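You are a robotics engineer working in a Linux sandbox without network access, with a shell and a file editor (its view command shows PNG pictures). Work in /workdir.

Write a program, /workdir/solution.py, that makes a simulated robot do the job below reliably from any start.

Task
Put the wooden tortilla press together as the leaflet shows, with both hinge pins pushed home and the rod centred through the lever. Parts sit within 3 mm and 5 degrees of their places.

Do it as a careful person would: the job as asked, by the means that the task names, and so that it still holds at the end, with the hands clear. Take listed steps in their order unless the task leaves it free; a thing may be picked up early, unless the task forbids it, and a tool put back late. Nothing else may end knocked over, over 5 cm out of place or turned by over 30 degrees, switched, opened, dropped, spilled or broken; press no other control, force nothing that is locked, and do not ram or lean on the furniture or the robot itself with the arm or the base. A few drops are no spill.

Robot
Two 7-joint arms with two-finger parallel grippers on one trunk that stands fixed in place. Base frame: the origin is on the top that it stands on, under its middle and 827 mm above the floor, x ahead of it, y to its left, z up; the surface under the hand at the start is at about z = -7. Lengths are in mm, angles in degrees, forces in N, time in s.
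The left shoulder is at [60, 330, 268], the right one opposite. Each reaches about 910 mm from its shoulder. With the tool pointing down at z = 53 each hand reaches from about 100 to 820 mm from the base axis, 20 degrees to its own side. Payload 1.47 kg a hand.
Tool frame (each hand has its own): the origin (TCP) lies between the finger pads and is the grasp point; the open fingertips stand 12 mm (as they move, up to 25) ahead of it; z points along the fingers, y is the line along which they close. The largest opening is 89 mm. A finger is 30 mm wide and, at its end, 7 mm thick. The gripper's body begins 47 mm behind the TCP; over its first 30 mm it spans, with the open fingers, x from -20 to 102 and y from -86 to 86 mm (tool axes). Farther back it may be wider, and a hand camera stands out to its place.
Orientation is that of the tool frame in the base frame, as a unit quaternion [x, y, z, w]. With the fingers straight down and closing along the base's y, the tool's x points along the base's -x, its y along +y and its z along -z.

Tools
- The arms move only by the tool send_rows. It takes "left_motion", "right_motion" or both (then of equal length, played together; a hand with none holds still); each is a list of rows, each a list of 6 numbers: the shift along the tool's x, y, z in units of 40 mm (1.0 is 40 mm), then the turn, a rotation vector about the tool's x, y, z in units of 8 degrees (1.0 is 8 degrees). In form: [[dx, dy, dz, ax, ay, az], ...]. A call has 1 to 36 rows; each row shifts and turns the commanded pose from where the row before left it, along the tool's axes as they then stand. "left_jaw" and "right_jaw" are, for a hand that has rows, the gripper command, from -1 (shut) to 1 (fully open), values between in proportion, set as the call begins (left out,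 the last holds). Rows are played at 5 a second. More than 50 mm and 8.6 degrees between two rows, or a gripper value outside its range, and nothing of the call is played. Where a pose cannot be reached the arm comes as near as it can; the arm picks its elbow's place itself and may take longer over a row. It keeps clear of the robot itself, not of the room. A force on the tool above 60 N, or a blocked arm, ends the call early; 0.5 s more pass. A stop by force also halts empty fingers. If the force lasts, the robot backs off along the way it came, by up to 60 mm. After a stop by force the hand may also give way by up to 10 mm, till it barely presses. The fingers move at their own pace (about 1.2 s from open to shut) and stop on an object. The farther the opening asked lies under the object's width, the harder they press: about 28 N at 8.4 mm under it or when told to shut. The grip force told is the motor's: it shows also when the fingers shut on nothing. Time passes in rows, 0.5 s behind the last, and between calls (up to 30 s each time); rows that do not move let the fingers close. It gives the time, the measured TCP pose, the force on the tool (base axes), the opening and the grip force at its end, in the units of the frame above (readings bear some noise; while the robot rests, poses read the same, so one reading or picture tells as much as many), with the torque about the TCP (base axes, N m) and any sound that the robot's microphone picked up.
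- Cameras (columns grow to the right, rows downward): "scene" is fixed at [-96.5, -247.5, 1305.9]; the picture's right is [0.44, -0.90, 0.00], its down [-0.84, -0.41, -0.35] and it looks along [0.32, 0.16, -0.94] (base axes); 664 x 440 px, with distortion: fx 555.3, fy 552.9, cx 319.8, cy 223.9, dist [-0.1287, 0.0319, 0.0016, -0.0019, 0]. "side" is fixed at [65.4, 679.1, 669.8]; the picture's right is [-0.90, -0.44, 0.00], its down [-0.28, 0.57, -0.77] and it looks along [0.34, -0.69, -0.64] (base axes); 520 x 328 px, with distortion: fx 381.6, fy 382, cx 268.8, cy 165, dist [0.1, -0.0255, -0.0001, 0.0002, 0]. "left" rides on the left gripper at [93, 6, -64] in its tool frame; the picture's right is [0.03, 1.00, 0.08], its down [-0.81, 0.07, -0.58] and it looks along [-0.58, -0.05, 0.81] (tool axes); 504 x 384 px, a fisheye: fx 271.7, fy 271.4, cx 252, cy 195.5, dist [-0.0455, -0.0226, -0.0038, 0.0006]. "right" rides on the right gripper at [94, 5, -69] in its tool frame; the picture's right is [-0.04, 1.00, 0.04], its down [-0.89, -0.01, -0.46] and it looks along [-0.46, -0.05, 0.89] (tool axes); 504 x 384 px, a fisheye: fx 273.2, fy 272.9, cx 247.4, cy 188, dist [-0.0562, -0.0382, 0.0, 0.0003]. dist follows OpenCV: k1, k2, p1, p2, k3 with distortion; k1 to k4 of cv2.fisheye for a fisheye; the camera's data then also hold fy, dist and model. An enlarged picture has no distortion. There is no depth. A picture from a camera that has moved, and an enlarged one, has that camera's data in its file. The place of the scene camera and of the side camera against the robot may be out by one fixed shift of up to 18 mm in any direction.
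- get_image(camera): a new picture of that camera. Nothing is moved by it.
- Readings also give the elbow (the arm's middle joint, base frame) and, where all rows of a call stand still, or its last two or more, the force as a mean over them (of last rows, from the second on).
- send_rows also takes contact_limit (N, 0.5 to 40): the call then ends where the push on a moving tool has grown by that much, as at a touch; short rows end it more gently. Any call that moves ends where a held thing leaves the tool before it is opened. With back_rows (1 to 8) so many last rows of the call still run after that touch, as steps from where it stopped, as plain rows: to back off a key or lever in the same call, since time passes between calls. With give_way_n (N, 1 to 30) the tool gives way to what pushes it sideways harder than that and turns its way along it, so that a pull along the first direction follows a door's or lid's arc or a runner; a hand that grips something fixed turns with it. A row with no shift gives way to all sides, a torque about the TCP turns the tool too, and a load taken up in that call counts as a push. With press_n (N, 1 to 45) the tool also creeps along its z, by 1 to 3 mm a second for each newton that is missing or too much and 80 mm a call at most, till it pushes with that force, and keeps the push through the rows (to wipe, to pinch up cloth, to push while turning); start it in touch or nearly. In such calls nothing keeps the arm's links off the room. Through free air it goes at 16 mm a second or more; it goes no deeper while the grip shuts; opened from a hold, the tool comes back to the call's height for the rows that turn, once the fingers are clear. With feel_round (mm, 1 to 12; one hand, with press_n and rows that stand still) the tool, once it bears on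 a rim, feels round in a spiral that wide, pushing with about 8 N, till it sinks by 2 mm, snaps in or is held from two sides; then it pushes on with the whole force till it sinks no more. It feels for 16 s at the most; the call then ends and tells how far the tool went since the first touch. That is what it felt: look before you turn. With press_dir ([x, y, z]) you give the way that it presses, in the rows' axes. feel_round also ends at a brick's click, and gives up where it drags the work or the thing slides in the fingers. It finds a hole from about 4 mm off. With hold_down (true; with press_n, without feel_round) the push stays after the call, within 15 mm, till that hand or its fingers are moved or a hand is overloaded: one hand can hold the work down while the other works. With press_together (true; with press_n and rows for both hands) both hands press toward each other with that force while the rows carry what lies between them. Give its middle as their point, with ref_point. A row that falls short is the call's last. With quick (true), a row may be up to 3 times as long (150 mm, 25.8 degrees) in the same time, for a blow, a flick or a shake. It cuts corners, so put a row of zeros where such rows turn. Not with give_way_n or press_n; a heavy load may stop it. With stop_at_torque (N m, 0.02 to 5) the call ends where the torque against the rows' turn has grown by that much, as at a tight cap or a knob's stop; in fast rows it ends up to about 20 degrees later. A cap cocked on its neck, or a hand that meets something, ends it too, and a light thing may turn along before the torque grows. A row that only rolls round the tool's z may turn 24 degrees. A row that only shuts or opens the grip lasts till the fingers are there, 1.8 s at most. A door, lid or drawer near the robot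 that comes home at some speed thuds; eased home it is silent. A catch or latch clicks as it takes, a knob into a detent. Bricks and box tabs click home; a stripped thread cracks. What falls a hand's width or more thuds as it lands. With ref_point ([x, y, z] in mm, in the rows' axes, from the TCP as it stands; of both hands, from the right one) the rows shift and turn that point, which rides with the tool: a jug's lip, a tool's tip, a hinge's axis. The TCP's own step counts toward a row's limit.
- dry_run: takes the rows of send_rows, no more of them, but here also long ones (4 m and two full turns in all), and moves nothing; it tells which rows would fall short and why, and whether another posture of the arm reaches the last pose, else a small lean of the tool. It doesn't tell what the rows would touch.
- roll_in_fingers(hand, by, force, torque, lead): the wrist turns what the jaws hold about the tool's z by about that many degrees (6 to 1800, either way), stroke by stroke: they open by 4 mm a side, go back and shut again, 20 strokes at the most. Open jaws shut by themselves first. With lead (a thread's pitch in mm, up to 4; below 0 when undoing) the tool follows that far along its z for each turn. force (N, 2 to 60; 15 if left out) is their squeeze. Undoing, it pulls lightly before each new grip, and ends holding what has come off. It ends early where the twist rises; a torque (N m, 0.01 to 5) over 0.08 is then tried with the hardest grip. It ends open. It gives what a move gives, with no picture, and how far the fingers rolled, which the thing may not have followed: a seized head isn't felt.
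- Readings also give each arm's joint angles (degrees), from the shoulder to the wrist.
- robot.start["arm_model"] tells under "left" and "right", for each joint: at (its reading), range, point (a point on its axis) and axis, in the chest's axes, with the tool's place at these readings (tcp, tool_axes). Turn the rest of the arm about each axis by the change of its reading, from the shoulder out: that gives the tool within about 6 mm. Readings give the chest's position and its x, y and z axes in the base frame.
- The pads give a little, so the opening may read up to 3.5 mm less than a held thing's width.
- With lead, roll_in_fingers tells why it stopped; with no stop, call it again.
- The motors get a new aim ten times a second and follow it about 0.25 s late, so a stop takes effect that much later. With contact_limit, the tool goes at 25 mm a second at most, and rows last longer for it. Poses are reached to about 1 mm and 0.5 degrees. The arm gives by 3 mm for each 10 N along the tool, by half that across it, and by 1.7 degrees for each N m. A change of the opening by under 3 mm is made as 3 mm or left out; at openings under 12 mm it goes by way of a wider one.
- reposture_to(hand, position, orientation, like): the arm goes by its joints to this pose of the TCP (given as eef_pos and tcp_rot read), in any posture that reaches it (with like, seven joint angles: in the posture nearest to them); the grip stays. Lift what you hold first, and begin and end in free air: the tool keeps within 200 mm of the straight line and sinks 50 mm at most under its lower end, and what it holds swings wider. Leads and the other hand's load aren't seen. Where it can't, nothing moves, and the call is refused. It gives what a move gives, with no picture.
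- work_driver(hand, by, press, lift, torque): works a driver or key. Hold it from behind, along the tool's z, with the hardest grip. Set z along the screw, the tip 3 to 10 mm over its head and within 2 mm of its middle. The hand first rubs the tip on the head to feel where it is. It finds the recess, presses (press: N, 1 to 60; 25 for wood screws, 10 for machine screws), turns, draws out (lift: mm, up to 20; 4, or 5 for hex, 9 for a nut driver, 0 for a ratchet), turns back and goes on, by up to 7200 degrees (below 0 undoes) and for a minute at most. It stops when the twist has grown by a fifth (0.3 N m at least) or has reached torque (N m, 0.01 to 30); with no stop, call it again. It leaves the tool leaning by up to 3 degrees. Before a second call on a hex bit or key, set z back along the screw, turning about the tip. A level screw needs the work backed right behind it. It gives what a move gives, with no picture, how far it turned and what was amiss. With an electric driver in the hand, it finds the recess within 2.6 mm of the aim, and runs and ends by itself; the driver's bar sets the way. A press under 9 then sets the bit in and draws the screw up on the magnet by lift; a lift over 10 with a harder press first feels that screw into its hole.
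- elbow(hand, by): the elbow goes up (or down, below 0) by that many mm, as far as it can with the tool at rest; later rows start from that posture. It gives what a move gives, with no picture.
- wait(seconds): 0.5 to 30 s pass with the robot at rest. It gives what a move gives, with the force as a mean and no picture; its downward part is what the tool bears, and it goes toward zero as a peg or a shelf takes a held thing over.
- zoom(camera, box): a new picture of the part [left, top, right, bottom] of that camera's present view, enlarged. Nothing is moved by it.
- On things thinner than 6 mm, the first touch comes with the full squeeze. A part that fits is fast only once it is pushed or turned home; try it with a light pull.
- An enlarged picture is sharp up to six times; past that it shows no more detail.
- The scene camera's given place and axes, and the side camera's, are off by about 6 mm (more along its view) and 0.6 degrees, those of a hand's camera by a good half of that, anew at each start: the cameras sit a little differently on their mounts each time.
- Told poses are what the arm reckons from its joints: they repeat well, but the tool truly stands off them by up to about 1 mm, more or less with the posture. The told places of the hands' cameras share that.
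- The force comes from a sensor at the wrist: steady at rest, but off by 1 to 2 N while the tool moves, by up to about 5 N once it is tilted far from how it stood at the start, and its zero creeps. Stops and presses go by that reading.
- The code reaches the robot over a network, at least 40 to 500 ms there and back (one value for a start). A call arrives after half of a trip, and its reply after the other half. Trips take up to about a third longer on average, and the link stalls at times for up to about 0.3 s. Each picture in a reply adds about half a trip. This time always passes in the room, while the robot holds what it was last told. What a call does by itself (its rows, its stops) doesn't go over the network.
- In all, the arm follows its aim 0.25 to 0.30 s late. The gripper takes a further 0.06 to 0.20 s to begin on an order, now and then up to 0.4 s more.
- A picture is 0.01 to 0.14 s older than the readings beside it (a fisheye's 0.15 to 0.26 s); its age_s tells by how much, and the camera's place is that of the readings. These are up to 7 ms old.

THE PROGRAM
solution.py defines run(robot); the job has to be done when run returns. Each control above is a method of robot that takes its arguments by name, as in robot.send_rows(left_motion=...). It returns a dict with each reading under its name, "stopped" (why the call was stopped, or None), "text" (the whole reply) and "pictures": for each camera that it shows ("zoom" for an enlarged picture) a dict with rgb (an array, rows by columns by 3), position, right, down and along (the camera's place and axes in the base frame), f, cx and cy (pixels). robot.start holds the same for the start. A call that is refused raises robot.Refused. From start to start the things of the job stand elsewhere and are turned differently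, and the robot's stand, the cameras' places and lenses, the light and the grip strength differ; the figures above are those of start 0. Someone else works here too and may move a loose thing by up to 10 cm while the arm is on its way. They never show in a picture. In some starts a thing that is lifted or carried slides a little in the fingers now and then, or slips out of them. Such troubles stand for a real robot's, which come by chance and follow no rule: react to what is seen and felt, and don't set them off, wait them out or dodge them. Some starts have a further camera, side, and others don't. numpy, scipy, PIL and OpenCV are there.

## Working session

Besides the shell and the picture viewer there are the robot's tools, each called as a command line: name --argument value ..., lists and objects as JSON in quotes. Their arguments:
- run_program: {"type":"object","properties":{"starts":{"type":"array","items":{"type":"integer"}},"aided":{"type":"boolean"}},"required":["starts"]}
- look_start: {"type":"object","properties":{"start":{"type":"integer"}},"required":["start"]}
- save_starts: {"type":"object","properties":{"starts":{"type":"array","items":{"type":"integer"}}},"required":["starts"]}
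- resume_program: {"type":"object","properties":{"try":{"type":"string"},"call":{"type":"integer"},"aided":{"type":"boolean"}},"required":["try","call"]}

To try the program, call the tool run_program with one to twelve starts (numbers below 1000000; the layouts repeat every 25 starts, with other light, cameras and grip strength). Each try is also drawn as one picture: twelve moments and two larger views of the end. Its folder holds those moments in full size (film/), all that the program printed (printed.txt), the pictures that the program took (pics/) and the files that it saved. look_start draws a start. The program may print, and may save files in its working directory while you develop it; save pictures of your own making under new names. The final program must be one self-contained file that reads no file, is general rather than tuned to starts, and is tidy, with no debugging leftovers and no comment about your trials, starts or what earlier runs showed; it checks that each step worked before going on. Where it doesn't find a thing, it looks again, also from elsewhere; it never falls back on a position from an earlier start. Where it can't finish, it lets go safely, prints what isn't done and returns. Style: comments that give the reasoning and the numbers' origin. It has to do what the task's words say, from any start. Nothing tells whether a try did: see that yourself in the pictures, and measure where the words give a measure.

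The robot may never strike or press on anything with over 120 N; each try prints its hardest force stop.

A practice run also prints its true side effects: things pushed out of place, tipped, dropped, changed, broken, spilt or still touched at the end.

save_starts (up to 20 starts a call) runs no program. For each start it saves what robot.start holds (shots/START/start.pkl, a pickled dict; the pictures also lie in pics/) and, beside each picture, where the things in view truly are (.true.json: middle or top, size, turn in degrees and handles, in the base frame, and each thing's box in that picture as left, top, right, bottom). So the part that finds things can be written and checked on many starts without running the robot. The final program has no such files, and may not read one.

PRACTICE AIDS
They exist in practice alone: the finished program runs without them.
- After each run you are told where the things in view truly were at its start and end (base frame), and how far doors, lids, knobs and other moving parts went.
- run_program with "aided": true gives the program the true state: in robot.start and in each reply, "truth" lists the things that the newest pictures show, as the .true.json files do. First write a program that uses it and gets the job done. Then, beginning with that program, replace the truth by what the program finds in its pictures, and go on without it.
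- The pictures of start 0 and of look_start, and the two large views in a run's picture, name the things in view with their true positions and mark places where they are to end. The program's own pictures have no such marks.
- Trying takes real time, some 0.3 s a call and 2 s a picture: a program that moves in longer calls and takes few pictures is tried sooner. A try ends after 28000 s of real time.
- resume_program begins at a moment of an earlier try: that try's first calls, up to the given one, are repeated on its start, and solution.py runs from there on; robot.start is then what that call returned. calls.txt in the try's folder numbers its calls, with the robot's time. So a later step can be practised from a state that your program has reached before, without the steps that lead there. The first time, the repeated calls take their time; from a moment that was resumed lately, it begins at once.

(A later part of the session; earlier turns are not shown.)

```bash
cd /workdir && ls && wc -l src/*.py && cat src/a_geom.py src/b_shapes.py
```

```text
build.py
det.sh
dev
ev.sh
lg.sh
mont.py
pics
plan.sh
runs
seg.sh
shots
solution.py
src
start0
sub.py
v
    78 src/a_geom.py
   297 src/b_shapes.py
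    83 src/c_arm.py
   208 src/d_vision.py
   193 src/e_detect.py
   191 src/f_hand.py
   454 src/g_plan.py
   426 src/h_job.py
  1930 total
import contextlib
import functools
import itertools
from collections import namedtuple

import cv2
import numpy as np
from scipy.ndimage import gaussian_filter1d, maximum_filter1d
from scipy.optimize import least_squares
from scipy.spatial.transform import Rotation

HANDS = ("left", "right")
X, Y, Z = np.eye(3)


# ---------------------------------------------------------------------------
# Poses: 4x4 matrices, lengths in mm, angles in degrees
# ---------------------------------------------------------------------------

def pose(axes=None, at=(0, 0, 0)):
    T = np.eye(4)
    if axes is not None:
        T[:3, :3] = axes
    T[:3, 3] = at
    return T


def shift(x=0.0, y=0.0, z=0.0):
    return pose(at=(x, y, z))


def turn(axis, degrees):
    return pose(Rotation.from_rotvec(np.asarray(axis) * np.radians(degrees)).as_matrix())


def nudge(step):
    """The pose of a shift (3 numbers) with a rotation vector in degrees (3 more)."""
    return pose(Rotation.from_rotvec(np.radians(step[3:6])).as_matrix(), step[:3])


def inv(T):
    return pose(T[:3, :3].T, -T[:3, :3].T @ T[:3, 3])


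def carry(T, points):
    return np.asarray(points, float) @ T[:3, :3].T + T[:3, 3]


def unit(v):
    return v / np.maximum(np.linalg.norm(v, axis=-1, keepdims=True), 1e-9)


def offset(A, B):
    """The nudge that takes pose A to pose B, in A's axes."""
    D = inv(A) @ B
    return np.r_[D[:3, 3], np.degrees(Rotation.from_matrix(D[:3, :3]).as_rotvec())]


def gap(A, B):
    """Distance and angle between two poses."""
    d = offset(A, B)
    return np.linalg.norm(d[:3]), np.linalg.norm(d[3:])


def raised(T, by):
    return shift(z=by) @ T


def angle(a, b):
    return np.degrees(np.arccos(np.clip(unit(a) @ unit(b), -1, 1)))


def lean(T):
    """How far a tool pose points away from straight down."""
    return angle(T[:3, 2], -Z)


DOWN = turn(Y, 180)  # the tool's axes with the fingers straight down


# ---------------------------------------------------------------------------
# Shapes
# ---------------------------------------------------------------------------

def box(x, y, z):
    """Low and high corner; each extent is (low, high), or one number for +- that much."""
    return np.array([(-e, e) if np.isscalar(e) else sorted(e) for e in (x, y, z)], float).T


def dots(start, end, spacing=1.2):
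    """Points along a line, short of its ends, with the line's direction."""
    start, end = np.array(start, float), np.array(end, float)
    count = max(2, int(np.linalg.norm(end - start) / spacing) - 1)
    points = np.linspace(start, end, count + 2)[1:-1]
    return np.c_[points, np.tile(unit(end - start), (count, 1))]


def dabs(scale, stripes):
    """Rows of point and paint along stripes of (paint, start, end)."""
    return np.array([(*p, paint) for paint, *ends in stripes for p in np.linspace(*ends, 12) * scale]).reshape(-1, 4)


def box_distance(points, boxes):
    """Signed distance of each point to the nearest of some boxes."""
    out = np.abs(points[..., None, :] - boxes.mean(1)) - (boxes[:, 1] - boxes[:, 0]) / 2
    return (np.linalg.norm(np.maximum(out, 0), axis=-1) + np.minimum(out.max(-1), 0)).min(-1)


def behind(points, eye, boxes):
    """Which points some boxes hide from the eye."""
    way = eye - points
    way = np.where(np.abs(way) < 1e-9, 1e-9, way)
    t = (boxes[None] - points[:, None, None]) / way[:, None, None]
    enter, leave = t.min(2).max(2), t.max(2).min(2)
    return ((enter < leave) & (leave > 0) & (enter < 1)).any(1)


def placed(T, boxes):
    """Boxes at a pose as solids: for each its middle and its three half edges."""
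    half = (boxes[:, 1] - boxes[:, 0]) / 2
    return np.concatenate([carry(T, boxes.mean(1))[:, None], half[:, :, None] * T[:3, :3].T], 1)


def extent(solids, way=Z):
    """The least and the most that solids reach along a direction."""
    along = solids @ way
    half = np.abs(along[:, 1:]).sum(1)
    return (along[:, 0] - half).min(), (along[:, 0] + half).max()


def clearance(A, B, enough=30.0):
    """The gap between two sets of solids by the separating-axis test, below 0 in overlap."""
    apart = np.abs(A[:, None, 0] - B[:, 0]) - np.abs(A[:, None, 1:]).sum(2) - np.abs(B[:, 1:]).sum(1)
    i, j = np.nonzero(apart.max(2) < enough)
    if not len(i):
        return enough
    edges = np.concatenate([A[i, 1:], B[j, 1:]], 1)
    crossed = np.cross(edges[:, :3, None], edges[:, None, 3:]).reshape(-1, 9, 3)
    axes = unit(np.concatenate([edges, crossed], 1) + 1e-6)
    gaps = np.abs(axes @ (A[i, 0] - B[j, 0])[..., None])[..., 0] - np.abs(axes @ edges.transpose(0, 2, 1)).sum(2)
    return min(enough, gaps.max(1).min())


class Joinery:
    """A shape made of boxes. `bores` run along x: (half length, y, z, radius). `mortises`
    are flat boxes that mark rectangular openings in a top face."""

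    ROUNDING = 1.0  # radius of the wood's edges

    def __init__(self, scale, boxes, bores=(), mortises=(), stripes=()):
        self.boxes, self.paint = np.array(boxes) * scale, dabs(scale, stripes)
        creases = np.vstack([self._creases(b) for b in self.boxes])
        found = [creases[:, :6]]
        for low, high in np.array(mortises).reshape(-1, 2, 3) * scale:
            corners = [low, (high[0], *low[1:]), high, (low[0], *high[1:])]
            found += [dots(corners[i - 1], corners[i], 0.6) for i in range(4)]
        phi = np.radians(np.arange(0, 360, 10))
        for half, y, z, radius in np.array(bores).reshape(-1, 4) * scale:
            for x in (-half, half):
                found.append(np.c_[0 * phi + x, y + radius * np.cos(phi), z + radius * np.sin(phi),
                                   0 * phi, -np.sin(phi), np.cos(phi)])
        self.lines = np.vstack(found)
        self.bulges = np.pad(creases[:, 6:], ((0, len(self.lines) - len(creases)), (0, 0)))
        self.cores = self.boxes + (0.29 * self.ROUNDING + 0.02) * np.array([[1], [-1]])

    def _creases(self, corners):
        """A box's edges, less the stretches where it merges with another: round a real
        crease one or three of the four quadrants are wood. The crown of a rounded edge lies
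        0.29 radii inside both faces; the last columns lead from its centre to that crown."""
        found = []
        for axis, first, second in itertools.product(range(3), (0, 1), (0, 1)):
            u, v = (axis + 1) % 3, (axis + 2) % 3
            ends, outward = corners.copy(), np.zeros(3)
            ends[:, u], ends[:, v] = corners[first, u], corners[second, v]
            outward[[u, v]] = 2 * first - 1, 2 * second - 1
            line = dots(*ends)
            filled = sum(box_distance(line[:, :3] + a * np.eye(3)[u] + b * np.eye(3)[v], self.boxes) < 0
                         for a in (-0.1, 0.1) for b in (-0.1, 0.1))
            outward = np.outer(filled == 1, self.ROUNDING * outward)
            found.append(np.c_[line[:, :3] - 0.29 * outward, line[:, 3:], 0.71 * outward][filled % 2 == 1])
        return np.vstack(found)

    def outline(self, eye):
        """Rows of point and direction for the edges seen from the eye. Against the
        background a rounded edge shows where the sight line grazes it."""
        seen = ~behind(self.lines[:, :3], eye, self.cores)
        lines, bulges = self.lines[seen], self.bulges[seen]
        normals = unit(np.cross(eye - lines[:, :3], lines[:, 3:]))
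        out = (normals * bulges).sum(1, keepdims=True)
        lines[:, :3] += (np.abs(out) > 0.6 * self.ROUNDING) * (np.sign(out) * self.ROUNDING * normals - bulges)
        return lines


class Turned:
    """A shape turned about x, from its profile of (x, radius)."""

    def __init__(self, scale, profile, boxes, stripes):
        self.profile = np.array(profile, float) * scale
        self.boxes, self.paint = np.array(boxes) * scale, dabs(scale, stripes)

    def outline(self, eye):
        """The silhouette: where each cone of the profile turns away from the eye, and the
        arcs of the rims that join those lines."""
        away, bearing = np.hypot(eye[1], eye[2]), np.arctan2(eye[2], eye[1])
        steps = np.diff(self.profile, axis=0)
        x, radius = self.profile[:-1].T
        facing = (radius + steps[:, 1] / np.maximum(steps[:, 0], 1e-6) * (eye[0] - x)) / away
        limb = np.arccos(np.clip(facing, -1, 1))
        found = [np.empty((0, 6))]
        for i, side in itertools.product(range(len(steps)), (-1, 1)):
            phi = bearing + side * limb[i]
            if abs(facing[i]) < 1:
                found.append(dots(*[(a, r * np.cos(phi), r * np.sin(phi))
                                    for a, r in self.profile[i:i + 2]], 0.7))
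            if i:
                count = int(abs(limb[i] - limb[i - 1]) * radius[i] / 0.5)
                arc = bearing + side * np.linspace(limb[i - 1], limb[i], count + 2)[1:-1]
                found.append(np.c_[0 * arc + x[i], radius[i] * np.cos(arc), radius[i] * np.sin(arc),
                                   0 * arc, -np.sin(arc), np.cos(arc)])
        lines = np.vstack(found)
        ray = lines[:, None, :3] + unit(eye - lines[:, :3])[:, None] * np.arange(1, 60, 2.0)[:, None]
        skin = np.interp(ray[..., 0], *self.profile.T, left=0, right=0)
        return lines[(np.hypot(ray[..., 1], ray[..., 2]) > skin - 0.2).all(1)]


class Blocks:
    """A shape that is only ever in the way."""

    def __init__(self, boxes):
        self.boxes = np.array(boxes)


class Lines:
    """Edges that are always in sight."""

    paint = dabs(1, ())

    def __init__(self, segments):
        self.lines = np.vstack([dots(a, b, 0.5) for a, b in segments])

    def outline(self, eye):
        return self.lines


class Thing:
    """A shape at a pose."""

    def __init__(self, kind, shape, T):
        self.kind, self.shape, self.T = kind, shape, T

    def at(self, T):
        return Thing(self.kind, self.shape, T)

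    def solids(self):
        return placed(self.T, self.shape.boxes)

    def hides(self, points, eye):
        back = inv(self.T)
        return behind(carry(back, points), carry(back, eye), self.shape.boxes + [[0.3], [-0.3]])


class Group:
    """Several things as one shape, in the frame of the first."""

    paint = dabs(1, ())

    def __init__(self, things):
        self.things = [t.at(inv(things[0].T) @ t.T) for t in things]

    def outline(self, eye):
        found = []
        for thing in self.things:
            lines = thing.shape.outline(carry(inv(thing.T), eye))
            lines = np.c_[carry(thing.T, lines[:, :3]), lines[:, 3:] @ thing.T[:3, :3].T]
            found.append(lines[~hidden(lines[:, :3], eye, [t for t in self.things if t is not thing])])
        return np.vstack(found)


def hidden(points, eye, things):
    """Which points some things hide. The sight lines begin 2 mm toward the eye, or a
    thing's own support would hide its foot."""
    lifted = points + 2 * unit(eye - points)
    found = np.zeros(len(points), bool)
    for thing in things:
        found |= thing.hides(lifted, eye)
    return found


RED, GREY = 0, 1
ROUND = ("pin", "rod")


@functools.cache
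def make_shapes(s):
    """The press's parts, measured in enlarged pictures. A kit's sizes all go with one
    factor s (1 for a 270 mm base). In the finished press all parts have the base's axes:
    x across, y toward the hinge, z up. Each origin is the middle of the part's extent."""
    return {
        "base": Joinery(s, [box(90, 135, 15)], mortises=[
            box((side * a, side * b), y, (15, 15)) for side in (-1, 1)
            for a, b, y in ((59.6, 76.4, (100.1, 120.9)), (16.3, 29.2, (-124.5, -99.4)))]),
        "short post": Joinery(s, [box(12, 17, (-6, 24)), box(8, 10, (-22, -6)), box(6, 8, (-24, -22))],
                              [(12, 0, 7.3, 4.6)]),
        "tall post": Joinery(s, [box(10, 17, (-28, 46)), box(6, 12, (-44, -28)), box(4, 10, (-46, -44))],
                             [(10, 0, 29.4, 4.6)]),
        "plate": Joinery(s, [box(80, (-104.5, 65), (-23, 1)), box(55, (65, 104.5), (-23, 1)),
                             box(60, (-34.5, -6.5), (1, 23))], [(55, 89.6, -9.7, 4.6)]),
        "lever": Joinery(s, [box(11.5, (-123.5, 49), 11), box(10.7, (49, 122.7), 10.2)],
                         [(11.5, -110, 0, 4.5)], stripes=[(RED, (0, 53, 10), (0, 119, 10))]),
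        "pin": Turned(s, [(-32.8, 0), (-32.8, 5.9), (-31.9, 8), (-29.8, 8.85), (-15.6, 8.85), (-15.6, 3.92),
                          (29.8, 3.92), (32.8, 1.8), (32.8, 0)],
                      [box((-32.8, -15.6), 9, 9), box((-15.6, 32.8), 4, 4)],
                      [(RED, (-31.8, 0, 0), (-16.6, 0, 0)), (GREY, (-10, 0, 0), (29, 0, 0))]),
        "rod": Turned(s, [(-47, 0), (-47, 1.8), (-44, 3.92), (44, 3.92), (47, 1.8), (47, 0)],
                      [box(47, 4, 4)], [(GREY, (-44, 0, 0), (44, 0, 0))]),
        # The board's top is its z = 0; on it are fixed four sockets and four cradles.
        "board": Joinery(s, [box(390, 165, (-10, 0))] + [
            box(wide, deep, (0, high)) + (x, y, 0) for xs, y, wide, deep, high in (
                ((240, 325), 115, 15.5, 17.5, 15), ((240, 325), 25, 13.5, 19.5, 15),
                ((250, 310), -130, 4, 11, 15), ((270,), -60, 4, 11, 10), ((-240,), 135, 4, 11, 10))
            for x in xs]),
        # An A3 sheet: x along its foot, y up its face.
        "leaflet": Joinery(1, [box(210, (0, 297), (-2, 0))], stripes=[
            (GREY, (side * 205, 5, 0), end) for side in (-1, 1) for end in ((0, 5, 0), (side * 205, 80, 0))]),
        "leaflet's stand": Blocks([box(210, (0, 297), (-130, 0))]),
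    }


def upright(kind, T):
    """A pose, for a round part rolled about its axis so that its z points upward."""
    return T @ turn(X, np.degrees(np.arctan2(-T[2, 1], T[2, 2]))) if kind in ROUND else T


def resting_poses(kind, shape, every=False):
    """How a part can lie on the plane z = 0, up to a turn about z. Poses that only differ
    by the part's symmetry are left out unless `every` is set."""
    if kind == "pin":  # on its head's rim and its tip
        return [shift(z=0.8 * shape.profile[:, 1].max()) @ turn(Y, 6.2)]
    turns = [pose()]
    if "post" in kind:
        turns += [turn(X, 180)] + [turn(axis, by) for axis in (X, Y) for by in (90, -90)[:1 + every]]
    return [raised(T, -extent(placed(T, shape.boxes))[0]) for T in turns]


def fingertip(width):
    """How far the fingertips stand ahead of the TCP: they swing on 52 mm links that are
    upright at an opening of 20 mm."""
    return 25.3 - 52 + np.sqrt(52 ** 2 - (width / 2 - 10) ** 2)


def finger_boxes(width):
    """Pads, their backing, and the links up to the gripper's body, in the tool frame."""
    w, tip = width / 2, fingertip(width)
    return np.array([b for side in (-1, 1) for b in (
        box(15.3, (side * w, side * (w + 7.5)), (tip - 39, tip)),
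        box(8, (side * w, side * (w + 15)), (tip - 45, tip - 9)),
        box(14, (side * w, side * (w + 17)), (tip - 75, tip - 39)),
        box(8, (side * w, side * (w + 28)), (tip - 80, tip - 46)),
        box(8, (side * w, side * min(w + 51, 87)), (tip - 90, tip - 56)))])


def gripper_in_sight(T, width):
    """What a hand's camera can see of its own gripper."""
    return Thing("gripper", Blocks([*(finger_boxes(width) + [[-0.7], [0.7]]), box((-20, 32), 51, (-90, -46))]), T)


def open_finger_outline(width):
    """The open fingers' silhouette as a hand camera sees it (tool frame), fitted once
    together with views of the base from many sides."""
    def at(x, y, z, side):
        return x, side * (width / 2 + y), z
    return Lines([(at(*a, side), at(*b, side)) for side in (-1, 1) for a, b in (
        ((15, 7.77, 8.5), (15, 7.77, 1.5)), ((6.88, 14.82, -1.5), (6.88, 14.82, -17.5)),
        ((10, 0.86, 12.18), (-10, 0.86, 12.18)), ((-16.36, 0.86, 7.5), (-16.36, 0.86, -12.5)),
        ((14.18, 2.4, 11.66), (14.18, 7.2, 11.66)))])
```

```bash
cd /workdir && cat src/c_arm.py src/d_vision.py
```

```text
# ---------------------------------------------------------------------------
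# Arm kinematics
# ---------------------------------------------------------------------------

class Arm:
    """Kinematics from robot.start["arm_model"]. Left to itself the elbow wanders low and
    into joint limits, so each posture is chosen here and handed to reposture_to."""

    SWIVELS = np.arange(-75.0, 76.0, 15.0)  # tried values of joint 3, the spare freedom

    def __init__(self, model, chest):
        self.at = np.array(model["at"])
        self.low, self.high = np.array(model["range"]).T
        self.points = carry(chest, model["point"])
        self.axes = unit(np.array(model["axis"])) @ chest[:3, :3].T
        self.tool = chest @ pose(np.array(model["tool_axes"]).T, model["tcp"])
        self.cross = np.array([np.cross(np.eye(3), a) for a in self.axes])

    def forward(self, q):
        """Tool poses, joint places and joint axes for a batch of postures."""
        phi = np.radians(np.atleast_2d(q) - self.at)[:, :, None, None]
        spins = np.eye(3) + np.sin(phi) * self.cross + (1 - np.cos(phi)) * (self.cross @ self.cross)
        R, t = np.tile(np.eye(3), (len(phi), 1, 1)), np.zeros((len(phi), 3))
        points, axes = [], []
        for j in range(7):
            points.append(R @ self.points[j] + t)
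            axes.append(R @ self.axes[j])
            R = R @ spins[:, j]
            t = points[j] - R @ self.points[j]
        T = np.tile(np.eye(4), (len(phi), 1, 1))
        T[:, :3, :3], T[:, :3, 3] = R, t
        return T @ self.tool, np.stack(points, 1), np.stack(axes, 1)

    def toward(self, q, goal, rounds):
        """Newton steps from a batch of postures to a tool pose, with joint 3 held."""
        free = [0, 1, 3, 4, 5, 6]
        q = q.copy()
        for _ in range(rounds):
            T, points, axes = self.forward(q)
            twist = Rotation.from_matrix(goal[:3, :3] @ T[:, :3, :3].transpose(0, 2, 1)).as_rotvec()
            error = np.c_[(goal[:3, 3] - T[:, :3, 3]) / 300, twist]  # 300 mm weigh as a radian
            if np.abs(error).max() < 1e-4:
                break
            J = np.concatenate([np.cross(axes, T[:, None, :3, 3] - points) / 300, axes], 2)[:, free]
            step = np.linalg.solve(J @ J.transpose(0, 2, 1) + 1e-3 * np.eye(6), J @ error[..., None])[..., 0]
            q[:, free] += np.degrees(step / np.maximum(1, np.abs(step).max(1, keepdims=True) / 0.5))
        return q, np.abs(error).max(1) < 3e-3

    def allows(self, q):
        """Whether postures keep off the joints' ends. Joint 4 under 30 degrees is an almost
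        stretched arm, where rows go astray; from 166 on the arm is folded onto itself."""
        return (np.minimum(q - self.low, self.high - q).min(-1) > 7) & (q[..., 3] > 30) & (q[..., 3] < 160)

    def solve(self, path, near=None):
        """The series of postures that pass the poses of `path` in turn, each with its cost,
        the best first. `near` favours little joint travel."""
        reach = path[0][:2, 3] - self.points[0, :2]
        bearing = np.degrees(np.arctan2(reach[1], reach[0])) * self.axes[0, 2]
        q = np.array([[bearing - 0.8 * s, -15, s, 110, 0, 70, roll]
                      for s in self.SWIVELS for roll in (-90, 90)])
        cost = np.zeros(len(q))
        postures = []
        for goal in path:
            q, reached = self.toward(q, goal, 8 if postures else 25)
            q = q if postures else (q + 180) % 360 - 180
            postures.append(q)
            margin = np.minimum(q - self.low, self.high - q)
            joints = self.forward(q)[1]
            elbow = joints[:, 3] - self.points[0]
            inward = np.maximum(0, -elbow[:, 1] * np.sign(self.points[0, 1]) - 120)
            here = (np.maximum(0, 1 - margin / 45) ** 2).sum(1) * 3 + (q[:, 2] / 70) ** 2 \
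                + (inward / 150) ** 2 + np.maximum(0, (55 - q[:, 3]) / 20) ** 2
            good = reached & self.allows(q) & (joints[:, 3, 2] > 270)
            cost = np.maximum(cost, np.where(good, here, np.inf))
            alive = np.isfinite(cost)
            if not alive.any():
                return []
            q, cost, postures = q[alive], cost[alive], [p[alive] for p in postures]
        if near is not None:
            cost = cost + np.abs(postures[0] - near).max(1) / 200
        return [(np.array(postures)[:, i], cost[i]) for i in cost.argsort()]


# ---------------------------------------------------------------------------
# Fitting shapes to the edges in pictures
# ---------------------------------------------------------------------------

def camera_pose(picture):
    axes = np.stack([picture["right"], picture["down"], picture["along"]], 1)
    return pose(Rotation.from_matrix(axes).as_matrix(), picture["position"])


class View:
    """An enlarged (so undistorted) picture from a hand's camera."""

    # Brightness and two colour differences of the logarithm: shade drops out of the last
    # two, and they count double because the wood's grain is mostly in the first.
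    MIX = np.array([[0.3, 0.5, 0.2], [2.0, -2.0, 0.0], [0.0, 1.2, -1.2]], np.float32)

    def __init__(self, picture, T, near=(), cast=0.0):
        self.T, self.near, self.f = T, list(near), picture["f"]  # near: the gripper and its load
        self.centre = np.array([picture["cx"], picture["cy"]]) - 0.5  # told from the pixel's corner
        self.rgb, self.cast = picture["rgb"], cast  # dev
        self.image = np.log(picture["rgb"].astype(np.float32) + 15) @ self.MIX.T - np.float32(cast)

    def pixels(self, points):
        p = carry(inv(self.T), points)
        return p[..., :2] / np.maximum(p[..., 2:], 1.0) * self.f + self.centre

    def shows(self, points, others=()):
        """Which points are in the frame and hidden neither by the hand nor by a thing."""
        uv = self.pixels(points)
        seen = ((uv > 5) & (uv < np.array(self.image.shape[1::-1]) - 6)).all(1)
        seen[seen] = ~hidden(points[seen], self.T[:3, 3], self.near + list(others))
        return seen

    def sample(self, uv):
        grid = uv.reshape(len(uv), -1, 2).astype(np.float32)
        values = cv2.remap(self.image, grid, None, cv2.INTER_LINEAR, borderMode=cv2.BORDER_REPLICATE)
        return values.reshape(uv.shape[:-1] + (3,))


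def paints(colours):
    """How red and how grey (steel, paper) colours are, 0 to 1. The reddest wood has about 2.3 times
    as much red as green, the paint 3 times and more; no wood is colourless."""
    red = np.clip(colours[..., 1] - np.maximum(colours[..., 2], 0) - 1.0, 0, 1)
    grey = np.clip(1.5 - (np.abs(colours[..., 1]) / 2 + np.abs(colours[..., 2])) / 0.25, 0, 1)
    return np.stack([red, grey], -1)


class Evidence:
    """For points on a shape's outline, how sharp an edge the pictures show at each
    distance across it."""

    def __init__(self, shape, T, views, reach, others=(), most=260):
        self.bin = min(0.1, reach / 30)
        self.across = np.arange(-round(reach / self.bin), round(reach / self.bin) + 1) * self.bin
        parts = [self._look(shape, T, view, reach, others, most) for view in views]
        parts = [p for p in parts if p] or [(np.empty((0, 3)),) * 2 + (np.empty(0), np.empty((0, len(self.across))))]
        self.points, self.normals, self.pixel, self.edges = (np.concatenate(p) for p in zip(*parts))

    def _look(self, shape, T, view, reach, others, most):
        eye = carry(inv(T), view.T[:3, 3])
        lines = shape.outline(eye)
        lines = lines[view.shows(carry(T, lines[:, :3]), others)]
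        normals = np.cross(unit(lines[:, :3] - eye), lines[:, 3:])
        keep = np.flatnonzero(np.linalg.norm(normals, axis=1) > 0.25)  # not seen end on
        if len(keep) < 6:
            return None
        keep = keep[np.linspace(0, len(keep) - 1, min(most, len(keep))).astype(int)]
        points, normals = lines[keep, :3], unit(normals[keep])
        uv = view.pixels(carry(T, points))
        along = unit(view.pixels(carry(T, points + 0.1 * lines[keep, 3:])) - uv)
        across = along[:, ::-1] * [1, -1]
        per_mm = ((view.pixels(carry(T, points + 0.1 * normals)) - uv) * across).sum(1) / 0.1
        across, pixel = across * np.sign(per_mm)[:, None], 1 / np.abs(per_mm)
        span = int(reach / pixel.min()) + 7
        grid = uv[:, None, None] + np.arange(-span, span + 1)[:, None, None] * across[:, None, None] \
            + np.arange(-3, 4, 1.5)[:, None] * along[:, None, None]
        profile = view.sample(grid).mean(2)
        # Grain and shadows are soft: what is as steep at three times the blur is no edge.
        fine, soft = (np.linalg.norm(gaussian_filter1d(profile, blur, axis=1, order=1, mode="nearest"), axis=2)
                      for blur in (0.9, 2.7))
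        before, here, after = fine[:, :-2], fine[:, 1:-1], fine[:, 2:]
        i, k = np.nonzero((here >= before) & (here > after))
        bend = np.minimum(before[i, k] - 2 * here[i, k] + after[i, k], -1e-9)
        place = (k + 1 - span + 0.5 * (before[i, k] - after[i, k]) / bend) * pixel[i]
        sharp = np.maximum(here[i, k] - soft[i, k + 1], 0) ** 2
        column = np.round((place - self.across[0]) / self.bin).astype(int)
        inside = (column >= 0) & (column < len(self.across))
        edges = np.zeros((len(points), len(self.across)), np.float32)
        edges[i[inside], column[inside]] = (sharp / (sharp + 0.02 ** 2))[inside]  # half at a 10 % step
        return points, normals, pixel, edges

    def slopes(self, about):
        """How far each point moves across its edge per mm, per degree and per % of size."""
        arm = self.points - about
        return np.c_[self.normals, np.radians(np.cross(arm, self.normals)), (arm * self.normals).sum(1) / 100]

    def near(self, tolerance):
        return maximum_filter1d(self.edges, 2 * round(tolerance / self.bin) + 1, axis=1)

    def score(self, tolerance):
        """The share of the outline that lies on edges, less the share that would by chance; and
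        the same for its worse half by corners, which is low where only a side or two happen to fit."""
        if len(self.points) < 15:
            return 0.0, 0.0
        near = self.near(tolerance)
        chance = near[:, np.abs(self.across) > 2 * tolerance].mean()
        on_edge = (near[:, len(self.across) // 2] - chance) / (1 - chance)
        corner = (self.points > self.points.mean(0)) @ (1, 2, 4)
        by_corner = np.bincount(corner, on_edge)[corner] / np.bincount(corner)[corner]
        return float(on_edge.mean()), float(np.sort(by_corner)[:len(corner) // 2].mean())

    def search(self, slopes, random):
        """The step, in units of its spread, that puts most points on edges: a cloud of
        guesses that is drawn together round its best."""
        some = np.linspace(0, len(slopes) - 1, min(450, len(slopes))).astype(int)
        moves = (slopes[some] / self.bin).astype(np.float32)
        size = np.sqrt((slopes ** 2).sum(1).mean())
        guesses = random.normal(size=(4000, slopes.shape[1]))
        guesses[0] = 0
        for scatter in (0.4, 0.25, 0.15, 0.08, 0.04):
            tolerance = max(0.6 * scatter * size, 0.7 * np.median(self.pixel))
            table = gaussian_filter1d(self.near(tolerance)[some], tolerance / self.bin / 2, axis=1)
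            table[:, [0, -1]] = table.mean(1, keepdims=True)
            columns = guesses.astype(np.float32) @ moves.T + len(self.across) / 2
            columns = np.clip(columns, 0, len(self.across) - 1).astype(np.int32)
            merit = table[np.arange(len(some)), columns].mean(1) - 0.002 * (guesses ** 2).sum(1)
            best = guesses[np.argsort(-merit)[:40]]
            guesses = np.repeat(best, 30, 0)
            guesses += scatter * random.normal(size=guesses.shape) * random.random((len(guesses), 1))
        return best[0]

    def settle(self, slopes, step, home, window):
        """Robust least squares from `step` onto the nearest edges, held lightly at `home`."""
        rows = np.arange(len(slopes))
        for narrow in (1.0, 0.7, 0.5, 0.4):
            width = np.maximum(window * narrow, self.pixel)
            off = self.across - (slopes @ step)[:, None]
            column = (self.edges * np.exp(-0.5 * (off / width[:, None]) ** 2)).argmax(1)
            found, sharp = self.across[column], self.edges[rows, column]
            for _ in range(3):
                # Neighbouring points err alike, so each counts as if good to 0.5 mm + 2 pixels.
                weight = sharp / (1 + ((found - slopes @ step) / width) ** 2) ** 2 / (0.5 + 2 * self.pixel) ** 2
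                step = np.linalg.solve((slopes.T * weight) @ slopes + np.eye(len(step)),
                                       (slopes.T * weight) @ found + home)
        return step


def freedom(T, frame, shifts, turns, size=0.0):
    """Spreads (mm along and degrees about the axes of `frame`, % of size) as the columns
    of the steps that a shape at pose T may take."""
    axes = T[:3, :3].T @ frame[:3, :3]
    steps = np.zeros((7, 7))
    steps[:3, :3], steps[3:6, 3:6], steps[6, 6] = axes * shifts, axes * turns, size
    return steps


Fit = namedtuple("Fit", "T score worse_half size")
FOUND = 0.4  # from near by, a shape that is there scores 0.5 to 0.9, one that is not under 0.35


def paint_votes(points, paint, views, others):
    """For each point the views' votes on whether it shows its paint (1) or not (-1), and how many were cast."""
    votes, voters = np.zeros(len(points)), 0
    for view in views if len(points) else ():
        seen = view.shows(points, others)
        votes += seen * (2 * paints(view.sample(view.pixels(points)))[np.arange(len(points)), paint] - 1)
        voters += seen.sum()
    return votes, voters


def fit(shape, T, views, spread, others=(), about=(0, 0, 0), tolerance=0.6, search=True, most=260):
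    """Move a shape from pose T, within `spread` about its point `about`, onto the edges in
    the views. Gives its pose, its scores (0 chance, 1 all edges there) and a size factor."""
    random = np.random.default_rng(0)
    gone, about, size = np.zeros(spread.shape[1]), np.array(about, float), 1.0
    for rough in ([True] if search else []) + [False]:
        reach = 5 * tolerance + (3 * np.abs(spread[:3]).max() + 1.5 * np.abs(spread[3:6]).max()) * rough
        seen = Evidence(shape, T, views, reach, others, most)
        if len(seen.points) < 15:
            return Fit(T, 0.0, 0.0, 1.0)
        slopes = seen.slopes(about) @ spread
        step = seen.search(slopes, random) if rough else np.r_[np.zeros(len(gone) - 1), gone[-1]]
        step = seen.settle(slopes, step, -np.r_[gone[:-1], 0], 1.6 * tolerance)
        move = spread @ step
        T, size = T @ pose(at=about) @ nudge(move) @ pose(at=-about), 1 + move[6] / 100
        gone = np.r_[gone[:-1] + step[:-1], step[-1]]
    votes, voters = paint_votes(carry(T, shape.paint[:, :3]), shape.paint[:, 3].astype(int), views, others)
    score, worse_half = Evidence(shape, T, views, 6 * tolerance, others, most).score(tolerance)
    return Fit(T, score + 0.15 * votes.sum() / max(voters, 1), worse_half, size)  # shiny steel has soft edges


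def fit_firmly(shape, T, views, tight, loose, *args, **options):
    """A fit within a tight spread, unless a loose one is clearly better: given room that it
    doesn't need, a shape may settle on the wrong one of two close edges."""
    first = fit(shape, T, views, tight, *args, **options)
    second = fit(shape, T, views, loose, *args, **options)
    return second if second.score > first.score + 0.07 else first


def lengthwise(shape, T, views, others):
    """A round part's sides fit wherever it is along its axis, so slide its first stripe onto its paint."""
    start, end, paint = shape.paint[0, 0] - 1, shape.paint[11, 0] + 1, int(shape.paint[0, 3])
    slides = np.arange(-50, 50, 0.25)
    votes, _ = paint_votes(carry(T, np.outer(np.arange(start - 50, end + 51, 0.25), X)), paint, views, others)
    merit = np.convolve(votes, np.ones(round((end - start) / 0.25)), "valid")[:len(slides)]
    return T @ shift(slides[np.argmax(gaussian_filter1d(merit, 4) - 0.05 * np.abs(slides))])
```

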